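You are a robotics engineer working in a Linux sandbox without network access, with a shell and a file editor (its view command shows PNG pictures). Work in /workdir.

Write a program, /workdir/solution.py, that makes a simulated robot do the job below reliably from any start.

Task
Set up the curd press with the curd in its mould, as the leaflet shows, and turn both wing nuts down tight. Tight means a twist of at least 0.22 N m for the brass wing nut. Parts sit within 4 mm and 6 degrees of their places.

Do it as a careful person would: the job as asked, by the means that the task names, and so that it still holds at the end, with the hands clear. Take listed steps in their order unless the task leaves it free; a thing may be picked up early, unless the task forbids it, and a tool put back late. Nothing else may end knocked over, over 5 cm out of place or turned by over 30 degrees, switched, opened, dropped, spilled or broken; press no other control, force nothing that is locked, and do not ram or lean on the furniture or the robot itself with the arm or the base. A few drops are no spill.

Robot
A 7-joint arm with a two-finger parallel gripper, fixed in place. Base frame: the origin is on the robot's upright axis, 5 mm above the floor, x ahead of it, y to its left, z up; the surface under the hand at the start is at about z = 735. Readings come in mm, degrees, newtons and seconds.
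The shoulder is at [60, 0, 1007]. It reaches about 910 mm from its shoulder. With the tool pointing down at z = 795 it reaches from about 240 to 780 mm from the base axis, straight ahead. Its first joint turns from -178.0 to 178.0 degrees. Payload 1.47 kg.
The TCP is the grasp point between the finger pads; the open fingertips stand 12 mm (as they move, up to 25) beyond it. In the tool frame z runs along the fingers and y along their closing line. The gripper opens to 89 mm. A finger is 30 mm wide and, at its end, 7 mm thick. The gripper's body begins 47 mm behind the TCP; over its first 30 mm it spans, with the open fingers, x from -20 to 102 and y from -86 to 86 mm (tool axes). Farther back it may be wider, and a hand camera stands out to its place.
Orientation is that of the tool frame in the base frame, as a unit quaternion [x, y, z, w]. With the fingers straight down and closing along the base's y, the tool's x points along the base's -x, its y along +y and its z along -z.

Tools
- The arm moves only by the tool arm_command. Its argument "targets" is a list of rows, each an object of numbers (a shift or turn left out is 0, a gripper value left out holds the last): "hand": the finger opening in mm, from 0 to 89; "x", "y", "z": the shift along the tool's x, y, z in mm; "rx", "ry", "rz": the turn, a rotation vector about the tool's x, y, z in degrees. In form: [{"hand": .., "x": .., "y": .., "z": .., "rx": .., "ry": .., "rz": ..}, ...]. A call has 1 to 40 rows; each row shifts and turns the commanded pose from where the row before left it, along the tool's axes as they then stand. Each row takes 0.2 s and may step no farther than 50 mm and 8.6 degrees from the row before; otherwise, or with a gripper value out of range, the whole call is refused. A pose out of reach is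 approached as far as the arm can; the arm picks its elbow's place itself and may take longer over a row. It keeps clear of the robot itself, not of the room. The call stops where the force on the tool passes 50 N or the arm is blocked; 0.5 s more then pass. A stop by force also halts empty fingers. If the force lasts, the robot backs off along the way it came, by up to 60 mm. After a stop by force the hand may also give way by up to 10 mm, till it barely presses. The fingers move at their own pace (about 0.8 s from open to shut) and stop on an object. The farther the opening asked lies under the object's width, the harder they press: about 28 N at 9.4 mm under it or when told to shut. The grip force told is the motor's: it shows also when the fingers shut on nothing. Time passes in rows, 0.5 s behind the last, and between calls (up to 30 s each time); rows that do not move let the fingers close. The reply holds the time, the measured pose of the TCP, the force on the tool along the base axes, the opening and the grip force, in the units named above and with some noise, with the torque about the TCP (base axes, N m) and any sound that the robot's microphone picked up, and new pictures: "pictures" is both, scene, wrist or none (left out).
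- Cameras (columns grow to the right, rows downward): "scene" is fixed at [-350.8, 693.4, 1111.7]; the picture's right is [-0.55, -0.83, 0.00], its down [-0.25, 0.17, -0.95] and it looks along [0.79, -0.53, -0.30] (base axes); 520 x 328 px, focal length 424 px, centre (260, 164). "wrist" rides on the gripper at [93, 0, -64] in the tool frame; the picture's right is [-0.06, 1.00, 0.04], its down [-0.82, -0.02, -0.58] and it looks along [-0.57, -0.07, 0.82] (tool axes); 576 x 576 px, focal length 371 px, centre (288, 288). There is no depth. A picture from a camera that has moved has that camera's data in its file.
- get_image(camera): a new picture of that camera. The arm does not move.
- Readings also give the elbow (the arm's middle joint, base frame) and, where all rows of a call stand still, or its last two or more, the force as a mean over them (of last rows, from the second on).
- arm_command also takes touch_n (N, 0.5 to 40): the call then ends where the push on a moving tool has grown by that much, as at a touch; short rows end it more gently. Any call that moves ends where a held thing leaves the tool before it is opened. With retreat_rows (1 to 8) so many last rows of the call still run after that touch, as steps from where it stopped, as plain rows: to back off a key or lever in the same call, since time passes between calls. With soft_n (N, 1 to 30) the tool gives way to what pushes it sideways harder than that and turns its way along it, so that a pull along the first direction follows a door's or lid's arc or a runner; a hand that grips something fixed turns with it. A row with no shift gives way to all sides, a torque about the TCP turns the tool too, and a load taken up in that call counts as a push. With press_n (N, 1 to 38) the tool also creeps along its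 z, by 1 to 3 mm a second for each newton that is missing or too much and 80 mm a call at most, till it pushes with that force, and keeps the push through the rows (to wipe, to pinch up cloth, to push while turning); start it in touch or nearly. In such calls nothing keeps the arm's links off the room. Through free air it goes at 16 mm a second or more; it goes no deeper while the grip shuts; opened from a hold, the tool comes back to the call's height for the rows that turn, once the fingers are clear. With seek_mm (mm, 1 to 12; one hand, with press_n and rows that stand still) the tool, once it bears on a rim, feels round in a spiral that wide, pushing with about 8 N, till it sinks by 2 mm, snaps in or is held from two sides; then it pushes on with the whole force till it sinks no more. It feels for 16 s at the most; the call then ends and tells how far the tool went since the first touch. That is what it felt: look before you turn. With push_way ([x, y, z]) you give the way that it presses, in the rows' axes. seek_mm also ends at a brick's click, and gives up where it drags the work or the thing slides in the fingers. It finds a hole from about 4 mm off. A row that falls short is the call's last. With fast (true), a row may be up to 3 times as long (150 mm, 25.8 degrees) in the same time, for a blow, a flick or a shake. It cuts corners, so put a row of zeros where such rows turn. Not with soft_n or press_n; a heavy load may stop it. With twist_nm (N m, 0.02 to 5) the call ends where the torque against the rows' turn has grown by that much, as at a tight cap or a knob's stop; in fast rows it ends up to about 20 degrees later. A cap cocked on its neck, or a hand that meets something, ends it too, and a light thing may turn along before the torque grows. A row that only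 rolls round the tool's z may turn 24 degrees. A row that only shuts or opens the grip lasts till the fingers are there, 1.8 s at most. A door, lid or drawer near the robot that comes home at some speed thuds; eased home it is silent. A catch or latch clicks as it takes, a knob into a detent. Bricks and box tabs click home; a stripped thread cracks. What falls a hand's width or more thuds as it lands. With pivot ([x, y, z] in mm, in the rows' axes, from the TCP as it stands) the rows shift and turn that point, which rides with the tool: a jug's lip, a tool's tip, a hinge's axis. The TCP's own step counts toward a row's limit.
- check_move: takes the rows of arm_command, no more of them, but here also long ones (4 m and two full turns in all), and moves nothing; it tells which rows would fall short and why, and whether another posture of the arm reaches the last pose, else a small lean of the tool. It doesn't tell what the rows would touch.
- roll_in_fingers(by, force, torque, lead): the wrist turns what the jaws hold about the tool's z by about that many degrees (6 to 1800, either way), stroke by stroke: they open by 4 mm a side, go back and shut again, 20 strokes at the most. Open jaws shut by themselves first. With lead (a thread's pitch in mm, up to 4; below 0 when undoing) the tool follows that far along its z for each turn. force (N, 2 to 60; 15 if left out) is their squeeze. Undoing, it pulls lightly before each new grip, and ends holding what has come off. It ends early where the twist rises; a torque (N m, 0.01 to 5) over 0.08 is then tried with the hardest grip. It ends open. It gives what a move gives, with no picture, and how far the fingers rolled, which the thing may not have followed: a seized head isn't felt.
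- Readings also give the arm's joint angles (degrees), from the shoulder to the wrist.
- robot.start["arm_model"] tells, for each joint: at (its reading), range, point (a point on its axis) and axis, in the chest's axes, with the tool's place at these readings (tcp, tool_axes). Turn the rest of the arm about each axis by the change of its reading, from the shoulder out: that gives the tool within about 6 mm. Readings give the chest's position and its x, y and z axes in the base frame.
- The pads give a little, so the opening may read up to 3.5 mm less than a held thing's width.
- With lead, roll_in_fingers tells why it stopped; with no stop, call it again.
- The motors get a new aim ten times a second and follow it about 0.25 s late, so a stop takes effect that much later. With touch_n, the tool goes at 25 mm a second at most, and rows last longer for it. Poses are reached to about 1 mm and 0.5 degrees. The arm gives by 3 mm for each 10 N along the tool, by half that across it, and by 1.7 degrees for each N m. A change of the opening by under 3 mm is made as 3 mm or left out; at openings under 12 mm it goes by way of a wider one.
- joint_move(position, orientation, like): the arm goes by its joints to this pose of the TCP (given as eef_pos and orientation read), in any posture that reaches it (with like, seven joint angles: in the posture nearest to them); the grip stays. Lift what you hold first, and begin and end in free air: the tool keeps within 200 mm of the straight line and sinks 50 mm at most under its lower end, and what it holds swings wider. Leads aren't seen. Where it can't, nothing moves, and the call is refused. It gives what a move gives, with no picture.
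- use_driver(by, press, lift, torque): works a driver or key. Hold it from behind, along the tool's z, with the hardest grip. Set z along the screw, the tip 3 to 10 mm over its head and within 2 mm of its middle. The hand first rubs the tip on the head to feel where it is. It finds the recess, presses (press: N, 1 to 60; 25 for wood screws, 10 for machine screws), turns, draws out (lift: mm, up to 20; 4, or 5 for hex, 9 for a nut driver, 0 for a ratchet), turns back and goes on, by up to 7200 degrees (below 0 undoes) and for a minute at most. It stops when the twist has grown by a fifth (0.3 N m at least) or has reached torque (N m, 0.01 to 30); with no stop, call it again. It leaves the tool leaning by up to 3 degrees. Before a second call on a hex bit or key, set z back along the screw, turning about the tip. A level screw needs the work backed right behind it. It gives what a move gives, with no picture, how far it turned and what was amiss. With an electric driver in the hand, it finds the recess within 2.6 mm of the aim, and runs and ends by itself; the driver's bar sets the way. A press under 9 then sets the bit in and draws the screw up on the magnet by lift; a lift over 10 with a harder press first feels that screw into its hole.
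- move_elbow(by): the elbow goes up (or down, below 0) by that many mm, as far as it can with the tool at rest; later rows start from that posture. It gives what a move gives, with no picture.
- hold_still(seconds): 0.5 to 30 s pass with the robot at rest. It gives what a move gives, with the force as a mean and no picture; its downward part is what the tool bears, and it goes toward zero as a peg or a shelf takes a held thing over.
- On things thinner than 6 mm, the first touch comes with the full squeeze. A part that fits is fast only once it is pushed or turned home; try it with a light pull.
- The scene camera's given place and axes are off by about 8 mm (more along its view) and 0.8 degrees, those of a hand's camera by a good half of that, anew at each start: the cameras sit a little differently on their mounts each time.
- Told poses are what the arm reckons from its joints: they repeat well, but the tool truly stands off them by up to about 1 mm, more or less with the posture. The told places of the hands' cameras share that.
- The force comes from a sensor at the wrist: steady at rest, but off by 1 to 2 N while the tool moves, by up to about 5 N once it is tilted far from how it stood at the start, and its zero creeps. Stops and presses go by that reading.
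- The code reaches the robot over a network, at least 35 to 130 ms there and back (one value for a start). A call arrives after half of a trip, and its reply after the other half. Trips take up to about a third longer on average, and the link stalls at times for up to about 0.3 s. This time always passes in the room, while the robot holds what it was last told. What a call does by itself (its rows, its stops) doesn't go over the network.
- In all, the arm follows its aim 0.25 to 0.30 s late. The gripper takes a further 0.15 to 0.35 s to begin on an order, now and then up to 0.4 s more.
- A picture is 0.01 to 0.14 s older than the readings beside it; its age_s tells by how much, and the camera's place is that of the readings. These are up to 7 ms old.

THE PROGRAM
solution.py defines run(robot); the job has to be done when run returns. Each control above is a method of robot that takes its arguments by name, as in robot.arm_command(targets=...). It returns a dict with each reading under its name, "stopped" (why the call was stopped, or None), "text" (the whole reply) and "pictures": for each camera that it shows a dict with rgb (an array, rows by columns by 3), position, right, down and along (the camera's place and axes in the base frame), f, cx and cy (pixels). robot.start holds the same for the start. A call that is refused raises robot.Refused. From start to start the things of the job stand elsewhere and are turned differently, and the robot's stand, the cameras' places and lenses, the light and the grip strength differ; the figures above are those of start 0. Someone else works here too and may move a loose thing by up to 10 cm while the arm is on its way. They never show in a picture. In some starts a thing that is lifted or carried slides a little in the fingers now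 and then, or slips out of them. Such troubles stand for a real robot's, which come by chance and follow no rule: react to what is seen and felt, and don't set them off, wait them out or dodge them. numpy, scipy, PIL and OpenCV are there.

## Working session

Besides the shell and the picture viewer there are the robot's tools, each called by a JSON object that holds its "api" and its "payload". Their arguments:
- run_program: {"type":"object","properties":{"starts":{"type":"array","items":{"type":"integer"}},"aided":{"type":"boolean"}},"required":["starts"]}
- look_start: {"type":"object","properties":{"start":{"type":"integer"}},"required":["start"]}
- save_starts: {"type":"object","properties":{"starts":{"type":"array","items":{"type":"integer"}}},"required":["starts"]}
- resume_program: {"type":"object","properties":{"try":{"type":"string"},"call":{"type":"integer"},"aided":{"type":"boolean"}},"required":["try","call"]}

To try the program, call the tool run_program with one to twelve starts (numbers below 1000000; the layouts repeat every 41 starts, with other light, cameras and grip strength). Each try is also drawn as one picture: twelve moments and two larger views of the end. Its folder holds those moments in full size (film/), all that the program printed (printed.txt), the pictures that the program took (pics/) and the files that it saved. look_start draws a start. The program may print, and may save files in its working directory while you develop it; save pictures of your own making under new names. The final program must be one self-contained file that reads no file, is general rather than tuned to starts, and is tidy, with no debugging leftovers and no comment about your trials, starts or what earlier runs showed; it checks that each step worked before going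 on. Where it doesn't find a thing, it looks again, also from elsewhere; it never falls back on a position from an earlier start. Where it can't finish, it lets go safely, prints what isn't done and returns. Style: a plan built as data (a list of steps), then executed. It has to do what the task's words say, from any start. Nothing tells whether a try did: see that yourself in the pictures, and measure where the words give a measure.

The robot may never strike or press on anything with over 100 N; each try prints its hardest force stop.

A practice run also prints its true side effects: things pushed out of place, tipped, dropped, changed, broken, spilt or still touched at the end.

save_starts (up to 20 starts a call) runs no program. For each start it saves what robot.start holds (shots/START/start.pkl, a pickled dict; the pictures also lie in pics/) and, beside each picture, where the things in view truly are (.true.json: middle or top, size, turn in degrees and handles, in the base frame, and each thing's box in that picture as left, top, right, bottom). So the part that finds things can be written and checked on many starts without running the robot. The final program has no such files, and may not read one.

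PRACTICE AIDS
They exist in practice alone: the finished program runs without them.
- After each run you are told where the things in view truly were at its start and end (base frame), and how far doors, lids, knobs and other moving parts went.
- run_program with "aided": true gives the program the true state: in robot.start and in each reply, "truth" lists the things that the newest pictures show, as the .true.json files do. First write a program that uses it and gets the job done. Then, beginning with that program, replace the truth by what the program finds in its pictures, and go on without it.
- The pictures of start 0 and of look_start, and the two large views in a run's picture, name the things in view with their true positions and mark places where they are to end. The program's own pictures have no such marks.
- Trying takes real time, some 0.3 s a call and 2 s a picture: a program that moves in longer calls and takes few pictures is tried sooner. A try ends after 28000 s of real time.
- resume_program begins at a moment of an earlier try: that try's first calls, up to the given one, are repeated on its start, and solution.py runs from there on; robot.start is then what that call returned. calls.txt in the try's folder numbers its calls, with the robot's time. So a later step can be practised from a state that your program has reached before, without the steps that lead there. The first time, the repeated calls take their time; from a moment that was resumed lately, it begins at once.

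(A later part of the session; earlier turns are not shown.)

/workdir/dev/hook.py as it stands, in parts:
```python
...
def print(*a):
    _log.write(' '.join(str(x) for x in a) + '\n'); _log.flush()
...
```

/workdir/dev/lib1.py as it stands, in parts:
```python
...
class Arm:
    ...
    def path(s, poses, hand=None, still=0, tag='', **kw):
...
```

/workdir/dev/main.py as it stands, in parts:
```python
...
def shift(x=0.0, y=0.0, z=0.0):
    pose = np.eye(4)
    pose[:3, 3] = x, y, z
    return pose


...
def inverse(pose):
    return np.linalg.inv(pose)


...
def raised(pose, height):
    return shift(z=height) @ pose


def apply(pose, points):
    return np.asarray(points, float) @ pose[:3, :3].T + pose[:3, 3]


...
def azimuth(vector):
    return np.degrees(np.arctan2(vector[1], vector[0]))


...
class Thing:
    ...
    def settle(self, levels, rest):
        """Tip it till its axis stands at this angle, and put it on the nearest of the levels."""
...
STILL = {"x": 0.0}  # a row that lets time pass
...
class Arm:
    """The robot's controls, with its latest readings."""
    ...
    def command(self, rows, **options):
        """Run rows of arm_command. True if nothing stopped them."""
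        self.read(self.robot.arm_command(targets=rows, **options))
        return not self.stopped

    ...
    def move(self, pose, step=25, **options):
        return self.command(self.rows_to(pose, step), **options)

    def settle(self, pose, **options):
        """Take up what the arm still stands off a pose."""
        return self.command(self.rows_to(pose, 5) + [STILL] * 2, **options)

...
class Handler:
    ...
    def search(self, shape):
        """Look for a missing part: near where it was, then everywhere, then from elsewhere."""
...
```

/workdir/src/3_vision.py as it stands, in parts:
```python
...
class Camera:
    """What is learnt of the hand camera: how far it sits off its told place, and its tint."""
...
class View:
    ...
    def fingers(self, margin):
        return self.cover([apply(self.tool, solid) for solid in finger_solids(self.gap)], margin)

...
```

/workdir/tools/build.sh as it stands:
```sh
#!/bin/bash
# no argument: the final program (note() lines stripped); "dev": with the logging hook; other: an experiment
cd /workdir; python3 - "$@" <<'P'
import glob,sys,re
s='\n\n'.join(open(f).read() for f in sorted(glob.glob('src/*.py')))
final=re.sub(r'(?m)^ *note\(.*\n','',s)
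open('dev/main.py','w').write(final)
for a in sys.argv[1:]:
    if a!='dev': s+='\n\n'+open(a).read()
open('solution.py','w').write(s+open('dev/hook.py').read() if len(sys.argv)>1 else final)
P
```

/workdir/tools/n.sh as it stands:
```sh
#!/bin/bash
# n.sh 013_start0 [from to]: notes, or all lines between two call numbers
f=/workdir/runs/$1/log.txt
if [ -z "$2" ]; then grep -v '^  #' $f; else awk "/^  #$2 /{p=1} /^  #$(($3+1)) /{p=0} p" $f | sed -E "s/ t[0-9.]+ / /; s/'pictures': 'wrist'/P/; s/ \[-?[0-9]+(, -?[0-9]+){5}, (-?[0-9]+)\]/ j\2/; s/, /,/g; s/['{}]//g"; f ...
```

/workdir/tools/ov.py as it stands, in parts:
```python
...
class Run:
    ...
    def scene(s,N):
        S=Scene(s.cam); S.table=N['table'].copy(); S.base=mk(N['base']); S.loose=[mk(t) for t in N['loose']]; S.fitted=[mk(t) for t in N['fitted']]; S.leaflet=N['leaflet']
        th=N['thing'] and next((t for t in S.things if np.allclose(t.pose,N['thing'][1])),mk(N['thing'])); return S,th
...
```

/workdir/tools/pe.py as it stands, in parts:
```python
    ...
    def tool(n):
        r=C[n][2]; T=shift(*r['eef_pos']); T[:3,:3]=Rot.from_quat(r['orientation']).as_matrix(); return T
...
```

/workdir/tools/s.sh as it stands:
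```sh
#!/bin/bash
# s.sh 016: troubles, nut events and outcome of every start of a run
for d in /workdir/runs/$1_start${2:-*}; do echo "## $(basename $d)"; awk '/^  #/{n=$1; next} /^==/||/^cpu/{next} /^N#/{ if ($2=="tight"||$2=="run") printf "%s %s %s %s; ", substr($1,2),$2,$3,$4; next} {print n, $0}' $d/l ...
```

{"api": "run_program", "payload": {"starts": [100,101,102,103,104,105,107,116]}}

```text
start 100: the program ran to its end; ended at 1761 s after 689 calls; force stops 0; side effects: press curd broken; picture: runs/028_start100/film.png
truly, at the start (base frame, mm): curd press base middle [383.0, 288.0, 841.0], turned -42.0 degrees; steel drip dish middle [151.0, 369.0, 754.0], turned 108.0 degrees; white mould middle [59.0, 449.0, 775.0], turned -47.0 degrees; round curd middle [265.0, 538.0, 769.0], turned -37.0 degrees; blue follower disc middle [-12.0, 506.0, 762.0], turned -134.0 degrees; wooden pusher block middle [561.0, -32.0, 766.0], turned 60.0 degrees; pressure bar middle [644.0, 150.0, 752.0], turned 141.0 degrees; black spacer middle [719.0, -100.0, 752.0], turned -173.0 degrees; black spacer middle [545.0, 87.0, 752.0], turned -13.0 degrees; brass wing nut middle [537.0, 30.0, 752.0], turned 69.0 degrees; brass wing nut middle [468.0, 112.0, 752.0], turned 10.0 degrees; leaflet middle [607.0, 392.0, 871.0], turned -41.0 degrees; small slate board middle [271.0, 566.0, 746.0], turned 27.0 degrees
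truly, at the end (base frame, mm): curd press base middle [382.0, 287.0, 841.0], turned -42.0 degrees; steel drip dish middle [381.0, 287.0, 792.0], turned 74.0 degrees; white mould middle [382.0, 287.0, 817.0], turned -155.0 degrees; blue follower disc middle [382.0, 287.0, 848.0], turned 132.0 degrees; wooden pusher block middle [382.0, 287.0, 863.0], turned 118.0 degrees; pressure bar middle [381.0, 287.0, 894.0], turned 138.0 degrees; black spacer middle [321.0, 343.0, 911.0], turned 91.0 degrees; black spacer middle [442.0, 232.0, 911.0], turned -94.0 degrees; brass wing nut middle [320.0, 342.0, 931.0], turned 30.0 degrees; brass wing nut middle [443.0, 232.0, 931.0], turned -2.0 degrees; leaflet middle [607.0, 392.0, 871.0], turned -41.0 degrees
truly, parts that move: baking counter top first drawer slides from 0 (shut) to 435 (open) mm: 0 at the start, 0 to 0 on the way, 0 at the end; baking counter second first drawer slides from 0 (shut) to 435 (open) mm: 0 at the start, 0 to 0 on the way, 0 at the end

start 101: the program ran to its end; ended at 1518 s after 581 calls; force stops 0; side effects: none; picture: runs/028_start101/film.png
truly, at the start (base frame, mm): curd press base middle [452.0, 227.0, 840.0], turned -57.0 degrees; steel drip dish middle [261.0, 376.0, 748.0], turned 127.0 degrees; white mould middle [622.0, 57.0, 770.0], turned -18.0 degrees; round curd middle [337.0, 521.0, 764.0], turned 168.0 degrees; blue follower disc middle [156.0, 447.0, 756.0], turned 94.0 degrees; wooden pusher block middle [184.0, 548.0, 760.0], turned -14.0 degrees; pressure bar middle [770.0, -54.0, 746.0], turned 72.0 degrees; black spacer middle [638.0, 127.0, 746.0], turned 63.0 degrees; black spacer middle [646.0, -198.0, 746.0], turned -20.0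 degrees; brass wing nut middle [682.0, -36.0, 745.0], turned -128.0 degrees; brass wing nut middle [619.0, -46.0, 745.0], turned 89.0 degrees; leaflet middle [676.0, 391.0, 863.0], turned -48.0 degrees
truly, at the end (base frame, mm): curd press base middle [452.0, 227.0, 840.0], turned -57.0 degrees; steel drip dish middle [452.0, 225.0, 788.0], turned 131.0 degrees; white mould middle [451.0, 226.0, 815.0], turned -47.0 degrees; blue follower disc middle [452.0, 227.0, 847.0], turned -4.0 degrees; wooden pusher block middle [451.0, 226.0, 864.0], turned -116.0 degrees; pressure bar middle [451.0, 225.0, 896.0], turned -57.0 degrees; black spacer middle [498.0, 153.0, 915.0], turned 88.0 degrees; black spacer middle [404.0, 299.0, 914.0], turned -77.0 degrees; brass wing nut middle [404.0, 300.0, 935.0], turned 112.0 degrees; brass wing nut middle [499.0, 154.0, 936.0], turned 119.0 degrees; leaflet middle [676.0, 391.0, 863.0], turned -48.0 degrees
truly, parts that move: pod machine lid turns from 0 (shut) to 95 (open) degrees: -0 at the start, -0 to -0 on the way, -0 at the end; baking counter top first drawer slides from 0 (shut) to 435 (open) mm: 0 at the start, 0 to 0 on the way, 0 at the end

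start 102: the program ran to its end; ended at 1592 s after 762 calls; force stops 0; side effects: press nut0 on the floor; picture: runs/028_start102/film.png
truly, at the start (base frame, mm): curd press base middle [415.0, -81.0, 853.0], turned -177.0 degrees; steel drip dish middle [437.0, 139.0, 760.0], turned -96.0 degrees; white mould middle [357.0, 265.0, 783.0], turned -107.0 degrees; round curd middle [609.0, 394.0, 770.0], turned 101.0 degrees; blue follower disc middle [352.0, 374.0, 768.0], turned -44.0 degrees; wooden pusher block middle [402.0, -410.0, 772.0], turned 119.0 degrees; pressure bar middle [539.0, -284.0, 758.0], turned 5.0 degrees; black spacer middle [348.0, -218.0, 758.0], turned -144.0 degrees; black spacer middle [518.0, -231.0, 758.0], turned 175.0 degrees; brass wing nut middle [380.0, -339.0, 758.0], turned -103.0 degrees; brass wing nut middle [476.0, -419.0, 758.0], turned -108.0 degrees; leaflet middle [712.0, 11.0, 885.0], turned -86.0 degrees
truly, at the end (base frame, mm): curd press base middle [415.0, -81.0, 853.0], turned -177.0 degrees; steel drip dish middle [416.0, -82.0, 801.0], turned -179.0 degrees; white mould middle [415.0, -82.0, 828.0], turned -174.0 degrees; blue follower disc middle [415.0, -81.0, 861.0], turned -136.0 degrees; wooden pusher block middle [415.0, -82.0, 877.0], turned 118.0 degrees; pressure bar middle [415.0, -82.0, 910.0], turned 3.0 degrees; black spacer middle [501.0, -77.0, 929.0], turned -75.0 degrees; black spacer middle [328.0, -86.0, 928.0], turned -161.0 degrees; brass wing nut middle [328.0, -86.0, 950.0], turned -103.0 degrees; yellow mug middle [378.0, -713.0, 965.0], turned -113.0 degrees

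start 103: the program ran to its end; ended at 1660 s after 650 calls; force stops 0; side effects: none; picture: runs/028_start103/film.png
truly, at the start (base frame, mm): curd press base middle [451.0, 359.0, 835.0], turned -55.0 degrees; steel drip dish middle [361.0, 565.0, 750.0], turned 35.0 degrees; white mould middle [173.0, 565.0, 771.0], turned -50.0 degrees; round curd middle [199.0, 747.0, 759.0], turned -115.0 degrees; blue follower disc middle [332.0, 472.0, 757.0], turned 160.0 degrees; wooden pusher block middle [531.0, 468.0, 761.0], turned 45.0 degrees; pressure bar middle [635.0, 174.0, 748.0], turned -50.0 degrees; black spacer middle [695.0, 282.0, 748.0], turned -168.0 degrees; black spacer middle [491.0, 188.0, 748.0], turned 6.0 degrees; brass wing nut middle [647.0, 288.0, 748.0], turned -121.0 degrees; brass wing nut middle [786.0, 131.0, 748.0], turned 100.0 degrees; small slate board middle [251.0, 639.0, 743.0], turned -38.0 degrees
truly, at the end (base frame, mm): curd press base middle [451.0, 358.0, 835.0], turned -56.0 degrees; steel drip dish middle [452.0, 359.0, 787.0], turned -176.0 degrees; white mould middle [452.0, 359.0, 811.0], turned -43.0 degrees; blue follower disc middle [451.0, 359.0, 841.0], turned 113.0 degrees; wooden pusher block middle [452.0, 359.0, 856.0], turned -74.0 degrees; pressure bar middle [451.0, 359.0, 886.0], turned 124.0 degrees; black spacer middle [407.0, 425.0, 903.0], turned -77.0 degrees; black spacer middle [495.0, 292.0, 903.0], turned 62.0 degrees; brass wing nut middle [496.0, 292.0, 922.0], turned 104.0 degrees; brass wing nut middle [407.0, 424.0, 922.0], turned -174.0 degrees; leaflet middle [630.0, 586.0, 880.0], turned -44.0 degrees; small slate board middle [251.0, 639.0, 743.0],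 turned -38.0 degrees

start 104: the program ran to its end; ended at 1861 s after 681 calls; force stops 0; side effects: none; picture: runs/028_start104/film.png
truly, at the start (base frame, mm): curd press base middle [412.0, 436.0, 838.0], turned 45.0 degrees; steel drip dish middle [238.0, 517.0, 743.0], turned -126.0 degrees; white mould middle [86.0, 501.0, 766.0], turned 20.0 degrees; round curd middle [247.0, 816.0, 753.0], turned -47.0 degrees; blue follower disc middle [565.0, 388.0, 751.0], turned -162.0 degrees; wooden pusher block middle [145.0, 789.0, 755.0], turned 124.0 degrees; pressure bar middle [660.0, 399.0, 741.0], turned -123.0 degrees; black spacer middle [633.0, 221.0, 741.0], turned -40.0 degrees; black spacer middle [682.0, 152.0, 741.0], turned -153.0 degrees; brass wing nut middle [771.0, 175.0, 740.0], turned 40.0 degrees; brass wing nut middle [468.0, 298.0, 740.0], turned -101.0 degrees
truly, at the end (base frame, mm): curd press base middle [412.0, 436.0, 838.0], turned 45.0 degrees; steel drip dish middle [411.0, 435.0, 784.0], turned 134.0 degrees; white mould middle [412.0, 435.0, 811.0], turned 20.0 degrees; blue follower disc middle [412.0, 436.0, 845.0], turned -38.0 degrees; wooden pusher block middle [411.0, 436.0, 862.0], turned 128.0 degrees; pressure bar middle [410.0, 436.0, 895.0], turned 44.0 degrees; black spacer middle [475.0, 499.0, 914.0], turned 3.0 degrees; black spacer middle [348.0, 373.0, 914.0], turned -109.0 degrees; brass wing nut middle [348.0, 373.0, 935.0], turned 64.0 degrees; brass wing nut middle [475.0, 499.0, 935.0], turned 63.0 degrees; leaflet middle [503.0, 718.0, 857.0], turned -33.0 degrees
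truly, parts that move: baking counter top first drawer slides from 0 (shut) to 435 (open) mm: 0 at the start, 0 to 0 on the way, 0 at the end

start 105: the program ran to its end; ended at 1581 s after 584 calls; force stops 0; side effects: none; picture: runs/028_start105/film.png
truly, at the start (base frame, mm): curd press base middle [424.0, -19.0, 842.0], turned -75.0 degrees; steel drip dish middle [325.0, 168.0, 749.0], turned -89.0 degrees; white mould middle [462.0, 200.0, 772.0], turned -82.0 degrees; round curd middle [332.0, 418.0, 759.0], turned -11.0 degrees; blue follower disc middle [297.0, 309.0, 757.0], turned 124.0 degrees; wooden pusher block middle [562.0, 31.0, 761.0], turned 109.0 degrees; pressure bar middle [499.0, -312.0, 747.0], turned -38.0 degrees; black spacer middle [451.0, -500.0, 747.0], turned -150.0 degrees; black spacer middle [605.0, -245.0, 747.0], turned 8.0 degrees; brass wing nut middle [412.0, -306.0, 747.0], turned 6.0 degrees; brass wing nut middle [652.0, -333.0, 747.0], turned 17.0 degrees; leaflet middle [708.0, 78.0, 871.0], turned -80.0 degrees; small slate board middle [485.0, 329.0, 741.0], turned -71.0 degrees
truly, at the end (base frame, mm): curd press base middle [424.0, -20.0, 842.0], turned -75.0 degrees; steel drip dish middle [424.0, -21.0, 790.0], turned -175.0 degrees; white mould middle [423.0, -20.0, 816.0], turned -179.0 degrees; blue follower disc middle [424.0, -20.0, 849.0], turned 30.0 degrees; wooden pusher block middle [423.0, -20.0, 865.0], turned -87.0 degrees; pressure bar middle [423.0, -20.0, 898.0], turned -75.0 degrees; black spacer middle [401.0, 65.0, 916.0], turned 124.0 degrees; black spacer middle [446.0, -105.0, 917.0], turned 13.0 degrees; brass wing nut middle [446.0, -104.0, 938.0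], turned -76.0 degrees; brass wing nut middle [402.0, 65.0, 937.0], turned -145.0 degrees; leaflet middle [708.0, 78.0, 871.0], turned -80.0 degrees
truly, parts that move: pod machine lid turns from 0 (shut) to 95 (open) degrees: -0 at the start, -0 to -0 on the way, -0 at the end; baking counter top first drawer slides from 0 (shut) to 435 (open) mm: 0 at the start, 0 to 0 on the way, 0 at the end

start 107: the program ran to its end; ended at 1467 s after 553 calls; force stops 0; side effects: none; picture: runs/028_start107/film.png
truly, at the start (base frame, mm): curd press base middle [450.0, 187.0, 852.0], turned -144.0 degrees; steel drip dish middle [260.0, 298.0, 755.0], turned -147.0 degrees; white mould middle [112.0, 389.0, 778.0], turned -46.0 degrees; round curd middle [249.0, 508.0, 771.0], turned 13.0 degrees; blue follower disc middle [208.0, 405.0, 763.0], turned -137.0 degrees; wooden pusher block middle [802.0, -92.0, 768.0], turned 67.0 degrees; pressure bar middle [624.0, 4.0, 753.0], turned 144.0 degrees; black spacer middle [557.0, -5.0, 753.0], turned -73.0 degrees; black spacer middle [732.0, -189.0, 753.0], turned 173.0 degrees; brass wing nut middle [671.0, -168.0, 752.0], turned -50.0 degrees; brass wing nut middle [614.0, 92.0, 752.0], turned -56.0 degrees; yellow mug middle [819.0, -335.0, 959.0], turned -150.0 degrees
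truly, at the end (base frame, mm): curd press base middle [450.0, 187.0, 852.0], turned -144.0 degrees; steel drip dish middle [449.0, 186.0, 797.0], turned 117.0 degrees; white mould middle [450.0, 187.0, 825.0], turned -140.0 degrees; blue follower disc middle [450.0, 187.0, 859.0], turned 152.0 degrees; wooden pusher block middle [451.0, 187.0, 877.0], turned -35.0 degrees; pressure bar middle [451.0, 187.0, 911.0], turned -144.0 degrees; black spacer middle [376.0, 133.0, 930.0], turned -60.0 degrees; black spacer middle [525.0, 240.0, 930.0], turned 54.0 degrees; brass wing nut middle [376.0, 134.0, 952.0], turned -51.0 degrees; brass wing nut middle [524.0, 240.0, 952.0], turned -113.0 degrees; leaflet middle [652.0, 372.0, 877.0], turned -42.0 degrees
truly, parts that move: baking counter top first drawer slides from 0 (shut) to 435 (open) mm: 0 at the start, 0 to 0 on the way, 0 at the end; baking counter second first drawer slides from 0 (shut) to 435 (open) mm: 0 at the start, 0 to 0 on the way, 0 at the end

start 116: the program ran to its end; ended at 1803 s after 711 calls; force stops 0; side effects: none; picture: runs/028_start116/film.png
truly, at the start (base frame, mm): curd press base middle [508.0, 357.0, 851.0], turned -42.0 degrees; steel drip dish middle [292.0, 458.0, 758.0], turned -34.0 degrees; white mould middle [188.0, 556.0, 781.0], turned -50.0 degrees; round curd middle [386.0, 572.0, 768.0], turned 62.0 degrees; blue follower disc middle [126.0, 690.0, 766.0], turned -134.0 degrees; wooden pusher block middle [777.0, -18.0, 770.0], turned 80.0 degrees; pressure bar middle [757.0, 175.0, 756.0], turned -160.0 degrees; black spacer middle [594.0, 202.0, 756.0], turned 77.0 degrees; black spacer middle [637.0, 406.0, 756.0], turned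 76.0 degrees; brass wing nut middle [866.0, 47.0, 755.0], turned 157.0 degrees; brass wing nut middle [600.0, 100.0, 755.0], turned -48.0 degrees
truly, at the end (base frame, mm): curd press base middle [508.0, 358.0, 851.0], turned -42.0 degrees; steel drip dish middle [507.0, 359.0, 799.0], turned -58.0 degrees; white mould middle [508.0, 359.0, 825.0], turned -128.0 degrees; round curd middle [508.0, 360.0, 817.0], turned -4.0 degrees; blue follower disc middle [509.0, 358.0, 858.0], turned 139.0 degrees; wooden pusher block middle [509.0, 358.0, 875.0], turned -55.0 degrees; pressure bar middle [508.0, 358.0, 908.0], turned -43.0 degrees; black spacer middle [573.0, 299.0, 926.0], turned 127.0 degrees; black spacer middle [444.0, 417.0, 926.0], turned 8.0 degrees; brass wing nut middle [443.0, 417.0, 947.0], turned 31.0 degrees; brass wing nut middle [572.0, 299.0, 947.0], turned 142.0 degrees; leaflet middle [701.0, 554.0, 885.0], turned -46.0 degrees; small slate board middle [284.0, 693.0, 750.0], turned -54.0 degrees
truly, parts that move: baking counter top first drawer slides from 0 (shut) to 435 (open) mm: 0 at the start, 0 to 0 on the way, 0 at the end; baking counter second first drawer slides from 0 (shut) to 435 (open) mm: 0 at the start, 0 to 0 on the way, 0 at the end
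```

```bash
cd /workdir && tools/s.sh 028
```

```text
## 028_start100
#108 curd in mould: curd slipped out of fingers
#143 curd in mould: curd wasn't taken: fingers didn't shut on its width
#367 first nut: nut wasn't taken: fingers didn't get round it
#466 run 1800 -0.03; #588 run 1980 -0.01; #607 run 2160 -0.01; #626 run 2340 0.0; #649 tight 2483 0.45; #675 tight 2530 0.43; #685 tight 2491 0.54; #689 DONE
## 028_start101
#360 run 1800 -0.01; #484 run 1980 0.05; #503 run 2160 0.02; #524 run 2338 0.11; #547 tight 2348 0.49; #568 tight 2435 0.43; #577 tight 2356 0.47; #581 DONE
## 028_start102
#42 drip dish in ring: drip dish wasn't taken: fingers didn't get round it
#382 run 1800 0.03; #415 second nut: nut slipped out of fingers
#465 second nut: nut is nowhere to be seen
#514 second nut: nut is nowhere to be seen
#563 second nut: nut is nowhere to be seen
#612 second nut: nut is nowhere to be seen
#661 second nut: nut is nowhere to be seen
#710 second nut: nut is nowhere to be seen
#759 second nut: nut is nowhere to be seen
#762 Not done: second nut; run second nut down; tighten both nuts evenly; take hand away
## 028_start103
#47 drip dish in ring: drip dish wasn't taken: fingers didn't shut on its width
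#416 run 1800 0.01; #535 run 1980 0.01; #554 run 2160 0.04; #573 run 2340 0.01; #593 run 2520 0.09; #618 tight 2541 0.43; #636 tight 2553 0.55; #646 tight 2549 0.53; #650 DONE
## 028_start104
#391 run 1800 0.05; #442 second nut: nut slipped out of fingers
#547 run 1980 0.04; #566 run 2160 0.02; #585 run 2340 0.05; #604 run 2520 0.05; #633 tight 2676 0.5; #668 tight 2675 0.43; #677 tight 2684 0.46; #681 DONE
## 028_start105
#335 run 1800 0.02; #452 run 1980 -0.03; #471 run 2160 -0.04; #490 run 2340 -0.02; #509 run 2520 -0.02; #528 run 2700 0.08; #551 tight 2705 0.5; #570 tight 2784 0.43; #580 tight 2713 0.57; #584 DONE
## 028_start107
#345 run 1800 0.0; #465 run 1980 0.03; #484 run 2160 0.07; #507 tight 2233 0.45; #540 tight 2349 0.51; #549 tight 2242 0.49; #553 DONE
## 028_start116
#405 run 1800 0.03; #436 second nut: nut slipped out of fingers
#577 run 1980 0.02; #596 run 2160 0.03; #615 run 2340 0.01; #634 run 2520 0.03; #660 tight 2641 0.46; #697 tight 2700 0.52; #707 tight 2649 0.55; #711 DONE
```

```bash
cd /workdir && tools/n.sh 028_start100 98 110; echo ...; tools/n.sh 028_start100 136 144;  tools/n.sh 028_start100 | sed -n '/N#143/,/== lay/p'; echo; tools/n.sh 028_start102 386 416
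```

```text
 #98 a [264.4,538.6,789.6] F [0.3,-0.2,0.0] Tz -0.02 gap 75.6 0.1 j-6 touch_n: 4.0 
 #99 a [264.1,538.6,788.7] F [0.24,-0.19,-0.09] Tz -0.02 gap 75.6 0.2 j-6 P 
 #100 a [264.1,538.8,788.8] F [0.23,-0.04,-0.11] Tz -0.02 gap 57.5 0.0 j-5 
 #101 a [264.1,538.8,789.1] F [-0.01,-0.19,0.2] Tz -0.02 gap 52.8 1.3 j-6 
 #102 a [264.1,538.7,788.5] F [-0.32,-0.52,0.56] Tz -0.01 gap 50.0 1.3 j-6 stopped in row 4: the held thing left the tool 
 #103 a [264.2,538.8,788.5] F [-0.1,-0.03,-0.43] Tz -0.02 gap 50.0 1.3 j-6 
 #104 a [264.1,538.2,788.0] F [-0.31,-0.48,0.84] Tz -0.02 gap 49.6 1.0 j-6 stopped in row 4: the held thing left the tool 
 #105 a [264.2,538.4,787.7] F [0.02,-0.43,0.81] Tz -0.01 gap 47.2 6.5 j-6 stopped in row 7: the held thing left the tool 
 #106 a [264.1,538.4,787.7] F [0.05,-0.27,0.41] Tz -0.02 gap 55.6 0.0 j-6 stopped in row 5: the held thing left the tool 
 #107 a [264.2,538.5,788.3] F [-0.14,-0.47,0.89] Tz -0.03 gap 46.3 7.4 j-6 
N#107 gripped held 
 #108 a [264.2,538.1,819.3] F [-0.3,-0.7,-0.7] Tz -0.01 gap 45.6 0.0 j-6 stopped in row 3: the held thing left the tool 
put the curd in the mould: the curd slipped out of the fingers
 #109 a [263.6,537.5,1019.6] F [0.5,-0.4,-0.2] Tz -0.02 gap 45.6 0.0 j-6 
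 #110 a [263.5,537.5,1019.6] F [0.38,-0.43,0.1] Tz -0.03 gap 88.8 0.1 j-6 
...
 #136 a [265.1,539.2,789.4] F [0.0,-0.1,-0.1] Tz -0.01 gap 76.0 0.0 j14 touch_n: 4.0 
 #137 a [265.1,539.0,789.3] F [0.0,-0.05,0.01] Tz -0.01 gap 76.0 0.1 j14 P 
 #138 a [266.1,537.9,789.5] F [-0.11,-0.06,-0.31] Tz -0.02 gap 58.0 0.1 j14 
 #139 a [265.8,538.1,789.6] F [-0.2,0.05,-0.41] Tz -0.02 gap 52.8 0.0 j14 
 #140 a [265.8,538.1,789.8] F [-0.25,-0.1,-0.09] Tz -0.02 gap 49.6 1.0 j14 
 #141 a [265.8,538.3,790.3] F [-0.04,0.0,0.34] Tz -0.01 gap 45.2 4.7 j14 
 #142 a [265.9,538.1,789.1] F [0.01,-0.1,0.22] Tz -0.02 gap 76.0 0.0 j14 
 #143 a [265.3,538.7,874.8] F [0.4,-0.3,0.1] Tz -0.02 gap 76.0 0.0 j14 
N#143 doubt curd [265.5 538.7 769.7] foot 5.8 
put the curd in the mould: the curd wasnt taken: the fingers didnt shut on its width
 #144 a [264.2,539.0,1019.1] F [0.0,-0.2,-0.1] Tz -0.01 gap 76.0 0.0 j15 
N#143 doubt curd [265.5 538.7 769.7] foot 5.8 
put the curd in the mould: the curd wasn't taken: the fingers didn't shut on its width
N#157 base press base [383.1 287.6 761.8] foot -1.2 
N#169 tracked curd [265.3 537.5 769.7] foot 5.8 
N#178 gripped held 
N#183 over seat held 
N#185 gate held 
N#186 left 1.3 held 
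N#195 fitted off 2.7 match 0.222 curd [382.8 284.9 808.7] foot 44.8 
== lay the follower on the curd

 #386 j [327.8,-86.6,1038.3] F [0.3,-0.5,-0.6] Tz -0.01 gap 56.1 0.0 j88 
 #387 j [380.3,-327.2,1038.5] F [0.2,-0.3,-0.6] Tz -0.01 gap 56.1 0.1 j120 
 #388 j [379.9,-327.8,901.7] F [0.3,-0.6,0.0] Tz -0.01 gap 56.1 0.0 j120 
 #389 a [380.1,-327.7,901.6] F [0.28,-0.49,-0.18] Tz -0.01 gap 56.1 0.1 j120 P 
 #390 j [372.4,-337.4,859.6] F [0.5,-0.7,-0.2] Tz -0.01 gap 56.1 0.0 j-37 
 #391 a [372.3,-337.3,859.6] F [0.49,-0.64,-0.16] Tz -0.01 gap 56.1 0.0 j-37 P 
N#391 tracked wing nut [380.4 -338.6 757.] foot 0.0 tilt 90 s 1.023 
 #392 j [373.5,-336.8,859.0] F [0.1,-0.4,-0.3] Tz -0.01 gap 56.1 0.0 j-34 
 #393 a [373.3,-336.7,774.6] F [0.2,-0.4,0.1] Tz -0.01 gap 56.1 0.1 j-34 touch_n: 4.0 
 #394 a [373.7,-338.3,773.7] F [0.12,-0.63,-0.21] Tz -0.01 gap 56.1 0.0 j-34 P 
 #395 a [373.5,-338.1,774.1] F [-0.1,-0.87,0.2] Tz -0.01 gap 44.5 27.3 j-34 
N#395 gripped held 
 #396 a [373.6,-337.8,859.7] F [0.2,-0.5,-0.7] Tz -0.01 gap 44.5 27.8 j-34 
 #397 j [357.0,-439.4,859.1] F [0.1,-0.5,-0.6] Tz -0.01 gap 44.5 27.7 j0 
N#397 over rest held 
 #398 a [356.5,-439.2,781.5] F [0.3,-0.4,-0.2] Tz -0.01 gap 44.5 28.1 j-1 touch_n: 4.0 
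 #399 a [356.4,-439.2,773.8] F [0.2,-0.2,0.1] Tz -0.01 gap 44.5 28.3 j-1 touch_n: 2.5 stopped in row 10: TOUCH 
 #400 a [356.4,-439.2,773.8] F [0.33,-0.47,-0.09] Tz -0.01 gap 57.1 0.0 j-1 
 #401 a [356.3,-439.1,859.0] F [0.1,-0.5,-0.2] Tz -0.01 gap 57.1 0.0 j0 
 #402 a [356.4,-439.1,858.7] F [0.12,-0.51,-0.25] Tz -0.01 gap 57.1 0.0 j0 
 #403 j [350.7,-448.2,901.8] F [0.3,-0.2,-0.5] Tz -0.01 gap 57.1 0.1 j-1 
 #404 a [350.7,-448.5,901.5] F [0.22,-0.57,-0.3] Tz -0.01 gap 57.1 0.0 j-1 P 
 #405 j [350.6,-448.5,948.5] F [0.1,-0.7,-0.2] Tz -0.03 gap 57.1 0.1 j-1 
 #406 j [374.9,-476.9,913.2] F [-0.6,1.0,0.1] Tz -0.02 gap 57.1 0.0 j0 
 #407 j [350.4,-430.9,948.3] F [0.2,1.6,0.9] Tz -0.15 gap 57.1 0.2 j0 
 #408 j [350.5,-430.7,860.3] F [-0.2,1.3,1.0] Tz -0.09 gap 57.1 0.0 j1 
 #409 a [350.4,-430.7,860.2] F [-0.15,1.18,0.95] Tz -0.09 gap 57.1 0.0 j1 P 
N#409 tracked wing nut [362.6 -443.9 757.] foot 0.0 tilt 90 s 1.023 
 #410 j [352.4,-430.2,860.3] F [-0.4,1.0,0.4] Tz -0.07 gap 57.1 0.0 j1 
 #411 a [353.6,-431.2,776.2] F [-0.1,1.5,0.6] Tz -0.12 gap 57.1 0.1 j1 touch_n: 4.0 
 #412 a [352.5,-430.5,774.1] F [0.01,1.37,0.8] Tz -0.15 gap 57.1 0.0 j1 P 
 #413 a [352.5,-430.5,774.1] F [-0.03,1.44,0.98] Tz -0.14 gap 44.5 28.1 j1 
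N#413 gripped held 
 #414 a [352.0,-429.9,859.9] F [0.1,1.6,0.3] Tz -0.16 gap 44.5 28.2 j1 
 #415 j [351.5,-428.8,949.1] F [-0.1,1.2,1.0] Tz -0.11 gap 32.3 0.0 j2 the held thing left the tool heard: thud,thud
put on the second wing nut: the wing nut slipped out of the fingers
 #416 a [351.2,-429.3,1035.1] F [0.2,1.3,0.9] Tz -0.13 gap 32.3 0.0 j4 heard: thud,thud,thud,thud
```

```bash
cd /workdir && cat > tools/curd.py <<'EOF'
# curd.py globs: gap/squeeze while shutting on the curd
import sys,os,glob,re
for d in sorted(sum([glob.glob('/workdir/runs/'+a) for a in sys.argv[1:]],[])):
    if not os.path.exists(d+'/log.txt'): continue
    on=False; o=''
    for l in open(d+'/log.txt'):
        if 'tracked curd' in l: on=True; o+='\n   w%.1f:'%(58*float(re.search(r' s ([\d.]+)',l)[1])); last=None
        elif on and l.startswith('  #'):
            m=re.search(r'gap ([\d.]+) ([\d.]+)',l); g,f=float(m[1]),float(m[2])
            if g<66 and (last is None or abs(g-last[0])>.3 or abs(f-last[1])>1.2 or 'left the tool' in l): o+=f" {g}/{f}"+'!'*('left the tool' in l); last=g,f
        elif on and 'gripped' in l: o+=' G'
        elif on and (' left ' in l or l.startswith('put')): on=False; o+=' '+l.strip()[-22:]*l.startswith('put')
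    print(os.path.basename(d),o[1:])
EOF
python3 tools/curd.py '017*' '023*' '024*' '027*' '028*'; python3 - <<'EOF'
import sys; sys.path.insert(0,'/workdir/tools')
from ov import *
R=Run('028_start102'); N=[N for N in R.notes if N['n']==409][0]; S,th=R.scene(N); print(apply(inverse(S.table),th.middle), azimuth(S.table[:3,0]))
for n in range(402,417): print(n,R.calls[n][2]['joint angles'])
EOF
```

```text
017_start10    w56.4: 58.8/0.1 54.1/1.3 50.8/1.5! 46.1/5.9 G 
017_start11    w58.1: 59.5/0.6 56.4/0.6! 51.5/3.0 G
   w58.1: 60.3/0.0 55.9/1.5 52.5/3.4 G 52.0/2.6 
017_start12    w62.6: 64.8/0.1 60.0/0.7 60.0/7.9! 56.4/2.3 G ped out of the fingers
   w62.6: 64.8/0.1 60.4/0.7 54.7/4.7 G 54.4/4.2 
017_start13    w60.5: 62.4/0.1 58.0/0.7 54.7/2.6 G 
017_start24    w58.0: 59.6/0.1 65.2/0.8! 55.6/10.4! 52.8/3.1 G 52.4/1.4 ped out of the fingers
   w58.0: 60.1/0.1 56.0/0.1! 51.9/2.5 G 
017_start26 
017_start3    w62.5: 63.9/0.1 60.5/1.5 61.2/2.2! 59.5/10.0! G 56.8/1.7 ped out of the fingers
   w62.5: 64.9/0.0 59.8/1.2 56.1/2.7 G 55.8/1.9 
017_start5    w53.7: 55.7/0.1 51.2/0.7 47.6/3.5 G
   w53.7: 55.2/0.0 51.2/1.1! 47.9/1.2! 44.8/4.4 G 
017_start6    w54.1: 55.9/0.1 51.5/0.5! 48.3/2.5 G
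   w54.1: 56.4/0.1 51.5/1.1 48.8/2.3 G 48.3/2.3 48.8/2.0 
017_start7    w57.7: 60.0/0.0 55.2/0.9 51.2/11.3 53.2/6.1! G 52.0/1.8 
017_start8    w57.9: 59.9/0.0 55.9/0.9! 52.9/2.3 G 
017_start9    w55.1: 56.8/0.0 47.9/13.7! 50.0/2.9 G 
023_start10    w56.5: 58.8/0.0 54.4/1.1 52.9/7.6! 50.8/2.2 G 
023_start24    w58.0: 59.6/0.0 57.3/3.8! 55.6/0.6 51.9/2.9 G 
023_start26    w54.1: 55.9/0.0 52.0/0.9! 52.4/1.3 48.1/4.0 G 47.6/3.8 
023_start27    w59.6: 61.6/0.0 56.8/1.1 53.2/2.6 G 52.8/2.2 
023_start5    w53.9: 56.0/0.1 51.2/1.5 50.7/8.0! 50.1/6.7! 50.7/6.1! 48.7/1.1! 47.9/2.4 G
   w53.9: 56.0/0.1 51.2/1.0 47.3/2.9 G 
023_start8    w57.9: 59.9/0.0 55.6/1.2 52.4/3.2 G 
024_start24    w57.9: 59.6/0.1 55.6/0.0! 51.7/2.9 G 
024_start26    w54.1: 55.9/0.0 52.4/0.3! 48.1/3.9 G 47.6/2.9 
024_start28    w60.0: 62.0/0.2 56.6/1.2 54.2/2.5 G
   w60.0: 62.0/0.1 57.7/1.0 56.6/8.2! 53.8/1.8 50.7/4.9 G 
024_start29    w53.8: 56.0/0.1 51.6/0.8 48.0/3.4 G
   w53.8: 56.0/0.0 51.1/0.9 48.0/3.4 G 47.6/3.3 
024_start30    w61.3: 63.6/0.2 58.8/0.6 55.2/3.1 G 54.8/2.7 
024_start31    w56.8: 58.8/0.0 54.4/1.0 51.6/2.9 G
   w56.8: 58.3/0.0 54.8/0.7 51.1/3.4 G 
024_start32    w55.5: 58.0/0.1 53.2/1.3 50.4/2.6 G 
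024_start33    w57.2: 58.9/0.0 55.4/0.6 51.1/2.9 G 
027_start31    w56.7: 58.8/0.1 54.4/1.2 50.4/3.2 G 49.2/0.0! ped out of the fingers
   w56.7: 58.8/0.2 54.4/0.9 51.1/2.8 G 
027_start34    w59.7: 62.0/0.1 57.4/1.0 53.6/3.4 G 52.4/0.1! ped out of the fingers
   w59.7: 62.0/0.0 57.4/0.6 53.6/3.2 G 53.3/2.6 
027_start35    w56.7: 58.8/0.0 54.4/0.9 50.7/3.2 G 50.3/2.4
   w56.7: 58.5/0.0 54.7/0.6! 50.7/3.2 G 
027_start36    w56.6: 58.8/0.2 54.4/1.4 51.2/3.8 G 50.8/3.0 50.4/2.4
   w56.6: 58.4/0.1 54.4/0.1! 54.8/0.6 50.8/2.6 G 50.8/2.0! 
027_start37    w60.6: 62.8/0.2 58.0/1.3 54.4/3.1 G 
027_start38    w58.8: 60.7/0.2 56.4/0.9 52.5/3.3 G 
027_start39    w57.0: rs didn't get round it
   w57.0: 58.7/0.1 54.8/0.9 51.3/2.9 G 
027_start40    w58.1: 60.1/0.7 54.9/1.7 58.9/1.3! 52.4/2.7! 52.4/1.4 49.3/4.0 G 
028_start100    w55.9: 57.5/0.0 52.8/1.3 50.0/1.3! 49.6/1.0! 47.2/6.5! 55.6/0.0! 46.3/7.4 G 45.6/0.0! ped out of the fingers
   w55.9: 58.0/0.1 52.8/0.0 49.6/1.0 45.2/4.7 dn't shut on its width
   w55.9: 58.0/0.0 52.8/0.1 49.1/0.7 49.6/8.1! 46.3/21.1! 46.3/2.1 G 
028_start101    w59.3: 60.8/0.1 57.2/2.6! 56.8/1.8 53.2/3.3 G 
028_start102    w59.3: 61.5/0.0 57.1/0.9 53.0/2.6 G 
028_start103    w54.3: 56.4/0.1 52.0/1.1 49.2/2.7 G
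   w54.3: 56.0/0.1 49.2/0.1 48.8/3.2 G 48.4/3.0 
028_start104    w60.8: 62.7/0.1 58.3/1.1 55.2/2.2 G
   w60.8: 63.1/0.0 58.7/1.1 54.8/3.6 G 54.8/2.4 
028_start105    w59.6: 61.7/0.0 57.1/1.3 54.0/2.7 G 
028_start107    w62.4: 63.9/0.1 60.0/1.1 56.4/2.5 G 55.9/2.3 
028_start116    w59.9: 62.1/0.0 57.1/1.0 53.6/3.2 G 
[-197.7 -388.9    8.7] 1.5000000000000002
402 [-53.2, 18.5, -3.0, 111.8, 1.3, 49.8, -0.9]
403 [-57.0, 15.9, 0.0, 107.8, 0.0, 56.3, -1.1]
404 [-57.0, 16.0, -0.1, 107.8, 0.1, 56.3, -1.1]
405 [-56.6, 13.2, -0.5, 103.6, 0.1, 63.3, -1.2]
406 [-55.7, 8.3, -0.9, 129.2, 0.1, 12.6, -0.7]
407 [-53.2, 3.6, -2.9, 155.0, -0.2, -38.7, 0.3]
408 [-53.1, 23.9, -3.2, 152.1, -0.8, -56.2, 1.6]
409 [-53.1, 23.9, -3.2, 152.1, -0.8, -56.1, 1.6]
410 [-54.1, 23.9, -3.4, 152.0, -3.7, -56.1, 1.9]
411 [-55.2, 43.6, -1.8, 144.3, -2.7, -68.1, 1.0]
412 [-55.3, 44.0, -1.8, 144.3, -2.7, -68.4, 1.0]
413 [-55.3, 44.0, -1.8, 144.3, -2.7, -68.4, 1.0]
414 [-54.7, 24.0, -2.8, 152.0, -3.7, -56.2, 1.6]
415 [-54.3, 3.3, -3.5, 155.1, -4.8, -38.4, 2.3]
416 [-52.9, -12.7, -5.3, 152.3, -7.5, -19.7, 4.2]
```

```bash
cd /workdir && cat > dev/x.py <<'EOF'
def run(robot):
    arm = Arm(robot, Camera()); w = 55.9; home = arm.tool
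    for rep, off in enumerate((0, 1.5, -0.5, 2.0, 0.0, -1.5)):
        for name, steps in (("B", (-2, 6)), ("C", (6,)), ("D", (-1, 4.5)), ("E", (-6, 6))):
            arm.settle(home @ shift(y=off * (1 if name in "BD" else -1)))
            o = f"X {name} {off}:"
            for under in steps:
                arm.command([{"hand": w - under}] + [STILL] * 3)
                o += f" {arm.gap}/{arm.squeeze}" + "!" * bool(arm.stopped)
            for _ in range(2):
                arm.command([STILL] * 6)
                o += f" {arm.gap}/{arm.squeeze}" + "!" * bool(arm.stopped)
            print(o)
            arm.fingers(75)
EOF
tools/build.sh dev/x.py; sed -n 97,102p runs/028_start100/calls.txt | cut -c1-150
```

```text
97 218.2 s joint_move
98 224.6 s arm_command
99 225.8 s arm_command
100 227.7 s arm_command
101 229.3 s arm_command
102 231.7 s arm_command
```

{"api": "resume_program", "payload": {"try": "028_start100", "call": 99}}

```text
start 100: the program ran to its end; ended at 471 s after 138 calls; force stops 0; side effects: the hand isn't clear of press curd; picture: runs/029_start100/film.png
truly, at the start (base frame, mm): curd press base middle [383.0, 288.0, 841.0], turned -42.0 degrees; steel drip dish middle [151.0, 369.0, 754.0], turned 108.0 degrees; white mould middle [59.0, 449.0, 775.0], turned -47.0 degrees; round curd middle [265.0, 538.0, 769.0], turned -37.0 degrees; blue follower disc middle [-12.0, 506.0, 762.0], turned -134.0 degrees; wooden pusher block middle [561.0, -32.0, 766.0], turned 60.0 degrees; pressure bar middle [644.0, 150.0, 752.0], turned 141.0 degrees; black spacer middle [719.0, -100.0, 752.0], turned -173.0 degrees; black spacer middle [545.0, 87.0, 752.0], turned -13.0 degrees; brass wing nut middle [537.0, 30.0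, 752.0], turned 69.0 degrees; brass wing nut middle [468.0, 112.0, 752.0], turned 10.0 degrees; leaflet middle [607.0, 392.0, 871.0], turned -41.0 degrees; small slate board middle [271.0, 566.0, 746.0], turned 27.0 degrees
truly, at the end (base frame, mm): curd press base middle [383.0, 288.0, 841.0], turned -42.0 degrees; steel drip dish middle [382.0, 288.0, 793.0], turned 74.0 degrees; white mould middle [383.0, 287.0, 818.0], turned -156.0 degrees; round curd middle [266.0, 540.0, 769.0], turned -44.0 degrees; blue follower disc middle [-12.0, 506.0, 762.0], turned -134.0 degrees; wooden pusher block middle [561.0, -32.0, 766.0], turned 60.0 degrees; pressure bar middle [644.0, 150.0, 752.0], turned 141.0 degrees; black spacer middle [719.0, -100.0, 752.0], turned -173.0 degrees; black spacer middle [545.0, 87.0, 752.0], turned -13.0 degrees; brass wing nut middle [537.0, 30.0, 752.0], turned 69.0 degrees; brass wing nut middle [468.0, 112.0, 752.0], turned 10.0 degrees; small slate board middle [271.0, 566.0, 746.0], turned 27.0 degrees; leaflet middle [607.0, 392.0, 871.0], turned -41.0 degrees
```

```bash
cd /workdir && grep -v '^  #' runs/029*/log.txt | sort -s -k2,2
```

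```text
cpu 0.806230257
X B 0: 57.5/0.1 50.8/2.3 50.8/3.3 50.8/2.3
X B 1.5: 58.4/0.0 52.8/3.4! 51.9/15.6! 50.0/2.4
X B -0.5: 57.5/0.0 50.4/2.1 50.4/1.5 50.4/1.4
X B 2.0: 58.0/0.0 50.8/1.2! 50.8/1.7 50.8/1.2
X B 0.0: 58.4/0.0 50.8/1.2! 50.8/0.8 50.8/0.8
X B -1.5: 58.0/0.0 49.1/2.3 49.6/2.3 49.6/2.2
X C 0: 50.8/3.0 50.8/3.0 50.8/2.9
X C 1.5: 50.8/0.9! 50.4/1.6 50.4/1.5
X C -0.5: 51.7/4.9! 50.4/1.2 50.4/1.5
X C 2.0: 50.4/2.2 50.4/1.5 50.4/1.6
X C 0.0: 50.0/1.0 50.4/1.8 50.4/1.2
X C -1.5: 50.8/1.3! 50.4/1.3 50.4/0.9
X D 0: 56.8/0.0 52.4/3.7! 51.9/2.0 51.9/1.6
X D 1.5: 56.4/0.4 50.8/0.7 50.8/1.1 50.8/1.4
X D -0.5: 57.3/0.0 51.7/0.9 51.7/1.1 51.7/1.0
X D 2.0: 57.3/0.2 51.7/1.2 51.7/0.8 51.7/1.3
X D 0.0: 57.3/0.1 51.7/1.0 51.7/0.9 51.7/0.7
X D -1.5: 56.4/0.0 50.4/2.1 50.4/1.5 50.4/1.1
X E 0: 62.0/0.1 48.4/5.2 48.4/5.0 48.4/5.1
X E 1.5: 62.0/0.1 50.8/0.4! 50.8/1.7 50.8/0.9
X E -0.5: 61.6/0.0 50.4/1.5 50.4/1.9 50.4/1.6
X E 2.0: 61.6/0.1 50.4/2.4 50.4/1.5 50.4/2.0
X E 0.0: 61.6/0.1 50.0/1.5 50.0/1.5 50.0/1.2
X E -1.5: 61.6/0.1 50.0/0.7 50.0/2.1 50.0/1.5
```

```bash
cd /workdir && cat > dev/x.py <<'EOF'
def run(robot):
    arm = Arm(robot, Camera()); w = 55.9; home = arm.tool
    def z():
        arm.command([STILL] * 3, pictures="wrist")
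        t = [t for t in robot.truth if t['name'] == 'round curd'][0]
        return f" [{t['foot_top_z'][0] - arm.tool[2, 3]:.1f} t{t['tilt']} {t['size']} Fz{arm.force[2]} {arm.gap}/{arm.squeeze}]"
    for steps in ((-2, 1.5), (-1, 2.5), (-0.5, 3), (-2, 1.2, 4.4), (-1, 2.5), (-0.5, 3), (-2, 1.2, 4.4), (-1, 2.2, 5.4)):
        arm.settle(home)
        o = f"X {steps}:" + z()
        for under in steps:
            arm.command([{"hand": w - under}] + [STILL] * 3)
            o += f" {arm.gap}/{arm.squeeze}" + "!" * bool(arm.stopped)
        arm.command([STILL] * 6)
        o += f" {arm.gap}/{arm.squeeze}" + "!" * bool(arm.stopped)
        arm.move(raised(home, 30), 15); o += "!" * bool(arm.stopped) + z()
        for p in (shift(x=40), shift(x=-40), shift(y=40), shift(y=-40), shift(z=-40), shift()):
            arm.move(raised(home, 30) @ p, 40); o += "!" * bool(arm.stopped)
        o += z()
        arm.move(home, 3, touch_n=2.5)
        print(o)
        arm.fingers(75)
EOF
tools/build.sh dev/x.py
```

```text
(no output)
```

{"api": "resume_program", "payload": {"try": "028_start100", "call": 99, "aided": true}}

```text
start 100: the program ran to its end; ended at 422 s after 131 calls; force stops 0; side effects: the hand isn't clear of press curd; picture: runs/030_start100/film.png
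truly, at the start (base frame, mm): curd press base middle [383.0, 288.0, 841.0], turned -42.0 degrees; steel drip dish middle [151.0, 369.0, 754.0], turned 108.0 degrees; white mould middle [59.0, 449.0, 775.0], turned -47.0 degrees; round curd middle [265.0, 538.0, 769.0], turned -37.0 degrees; blue follower disc middle [-12.0, 506.0, 762.0], turned -134.0 degrees; wooden pusher block middle [561.0, -32.0, 766.0], turned 60.0 degrees; pressure bar middle [644.0, 150.0, 752.0], turned 141.0 degrees; black spacer middle [719.0, -100.0, 752.0], turned -173.0 degrees; black spacer middle [545.0, 87.0, 752.0], turned -13.0 degrees; brass wing nut middle [537.0, 30.0, 752.0], turned 69.0 degrees; brass wing nut middle [468.0, 112.0, 752.0], turned 10.0 degrees; leaflet middle [607.0, 392.0, 871.0], turned -41.0 degrees; small slate board middle [271.0, 566.0, 746.0], turned 27.0 degrees
truly, at the end (base frame, mm): curd press base middle [383.0, 288.0, 841.0], turned -42.0 degrees; steel drip dish middle [382.0, 288.0, 793.0], turned 74.0 degrees; white mould middle [383.0, 287.0, 818.0], turned -156.0 degrees; round curd middle [265.0, 542.0, 769.0], turned -40.0 degrees; blue follower disc middle [-12.0, 506.0, 762.0], turned -134.0 degrees; wooden pusher block middle [561.0, -32.0, 766.0], turned 60.0 degrees; pressure bar middle [644.0, 150.0, 752.0], turned 141.0 degrees; black spacer middle [719.0, -100.0, 752.0], turned -173.0 degrees; black spacer middle [545.0, 87.0, 752.0], turned -13.0 degrees; brass wing nut middle [537.0, 30.0, 752.0], turned 69.0 degrees; brass wing nut middle [468.0, 112.0, 752.0], turned 10.0 degrees; small slate board middle [272.0, 566.0, 746.0], turned 27.0 degrees; leaflet middle [607.0, 392.0, 871.0], turned -41.0 degrees
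```

```bash
cd /workdir && grep -v '^  #' runs/030*/log.txt
```

```text
X (-2, 1.5): [-39.7 t0 [56.0, 56.0, 41.0] Fz-0.03 75.6/0.1] 57.5/0.1 56.4/1.3! 54.0/0.1 [-42.2 t0 [56.0, 56.0, 41.0] Fz-1.23 54.0/0.6] [-56.3 t0 [56.0, 56.0, 41.0] Fz-1.39 54.0/1.1]
X (-1, 2.5): [-40.0 t0 [56.0, 56.0, 41.0] Fz0.04 74.8/0.1] 57.3/0.2 52.8/1.9 52.8/1.3 [-40.2 t0 [56.0, 56.0, 41.0] Fz-1.2 52.8/1.5] [-40.5 t0 [56.0, 56.0, 41.0] Fz-1.11 52.8/1.3]
X (-0.5, 3): [-39.5 t0 [56.0, 56.0, 41.0] Fz-0.06 74.8/0.1] 56.8/0.4 51.9/2.3 51.9/1.1 [-39.6 t0 [56.0, 56.0, 41.0] Fz-0.94 51.9/1.8] [-39.8 t0 [56.0, 56.0, 41.0] Fz-1.1 51.9/1.4]
X (-2, 1.2, 4.4): [-40.1 t0 [56.0, 56.0, 41.0] Fz0.12 74.8/0.1] 58.0/0.1 54.7/0.1! 51.9/1.4! 51.9/1.7 [-39.6 t0 [56.0, 56.0, 41.0] Fz-1.14 51.9/1.3] [-39.8 t0 [56.0, 56.0, 41.0] Fz-1.17 51.9/1.6]
X (-1, 2.5): [-39.5 t0 [56.0, 56.0, 41.0] Fz-0.34 74.8/0.1] 56.8/0.1 53.2/0.6 53.2/1.1 [-39.9 t0 [56.0, 56.0, 41.0] Fz-1.49 53.2/0.0] [-40.0 t1 [56.0, 56.0, 41.0] Fz-1.33 53.2/0.8]
X (-0.5, 3): [-39.2 t0 [56.0, 56.0, 41.0] Fz0.08 75.2/0.1] 56.4/0.1 52.8/0.6! 52.8/1.1 [-38.8 t0 [56.0, 56.0, 41.0] Fz-1.35 52.8/0.9] [-38.5 t0 [56.0, 56.0, 41.0] Fz-1.14 52.8/0.8]
X (-2, 1.2, 4.4): [-39.8 t0 [56.0, 56.0, 41.0] Fz-0.06 74.8/0.0] 58.0/0.0 54.7/0.3 50.4/3.7 50.4/3.4 [-40.5 t0 [56.0, 56.0, 41.0] Fz-1.15 50.0/2.9] [-40.1 t0 [56.0, 56.0, 41.0] Fz-0.96 50.0/3.6]
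X (-1, 2.2, 5.4): [-39.9 t0 [56.0, 56.0, 41.0] Fz0.11 74.8/0.0] 56.8/0.0 52.8/1.0 53.6/9.2! 50.8/2.5 [-41.2 t1 [56.0, 56.0, 41.0] Fz-1.11 50.8/1.9] [-41.0 t1 [56.0, 56.0, 41.0] Fz-1.22 50.8/2.3]
cpu 1.157614153
```

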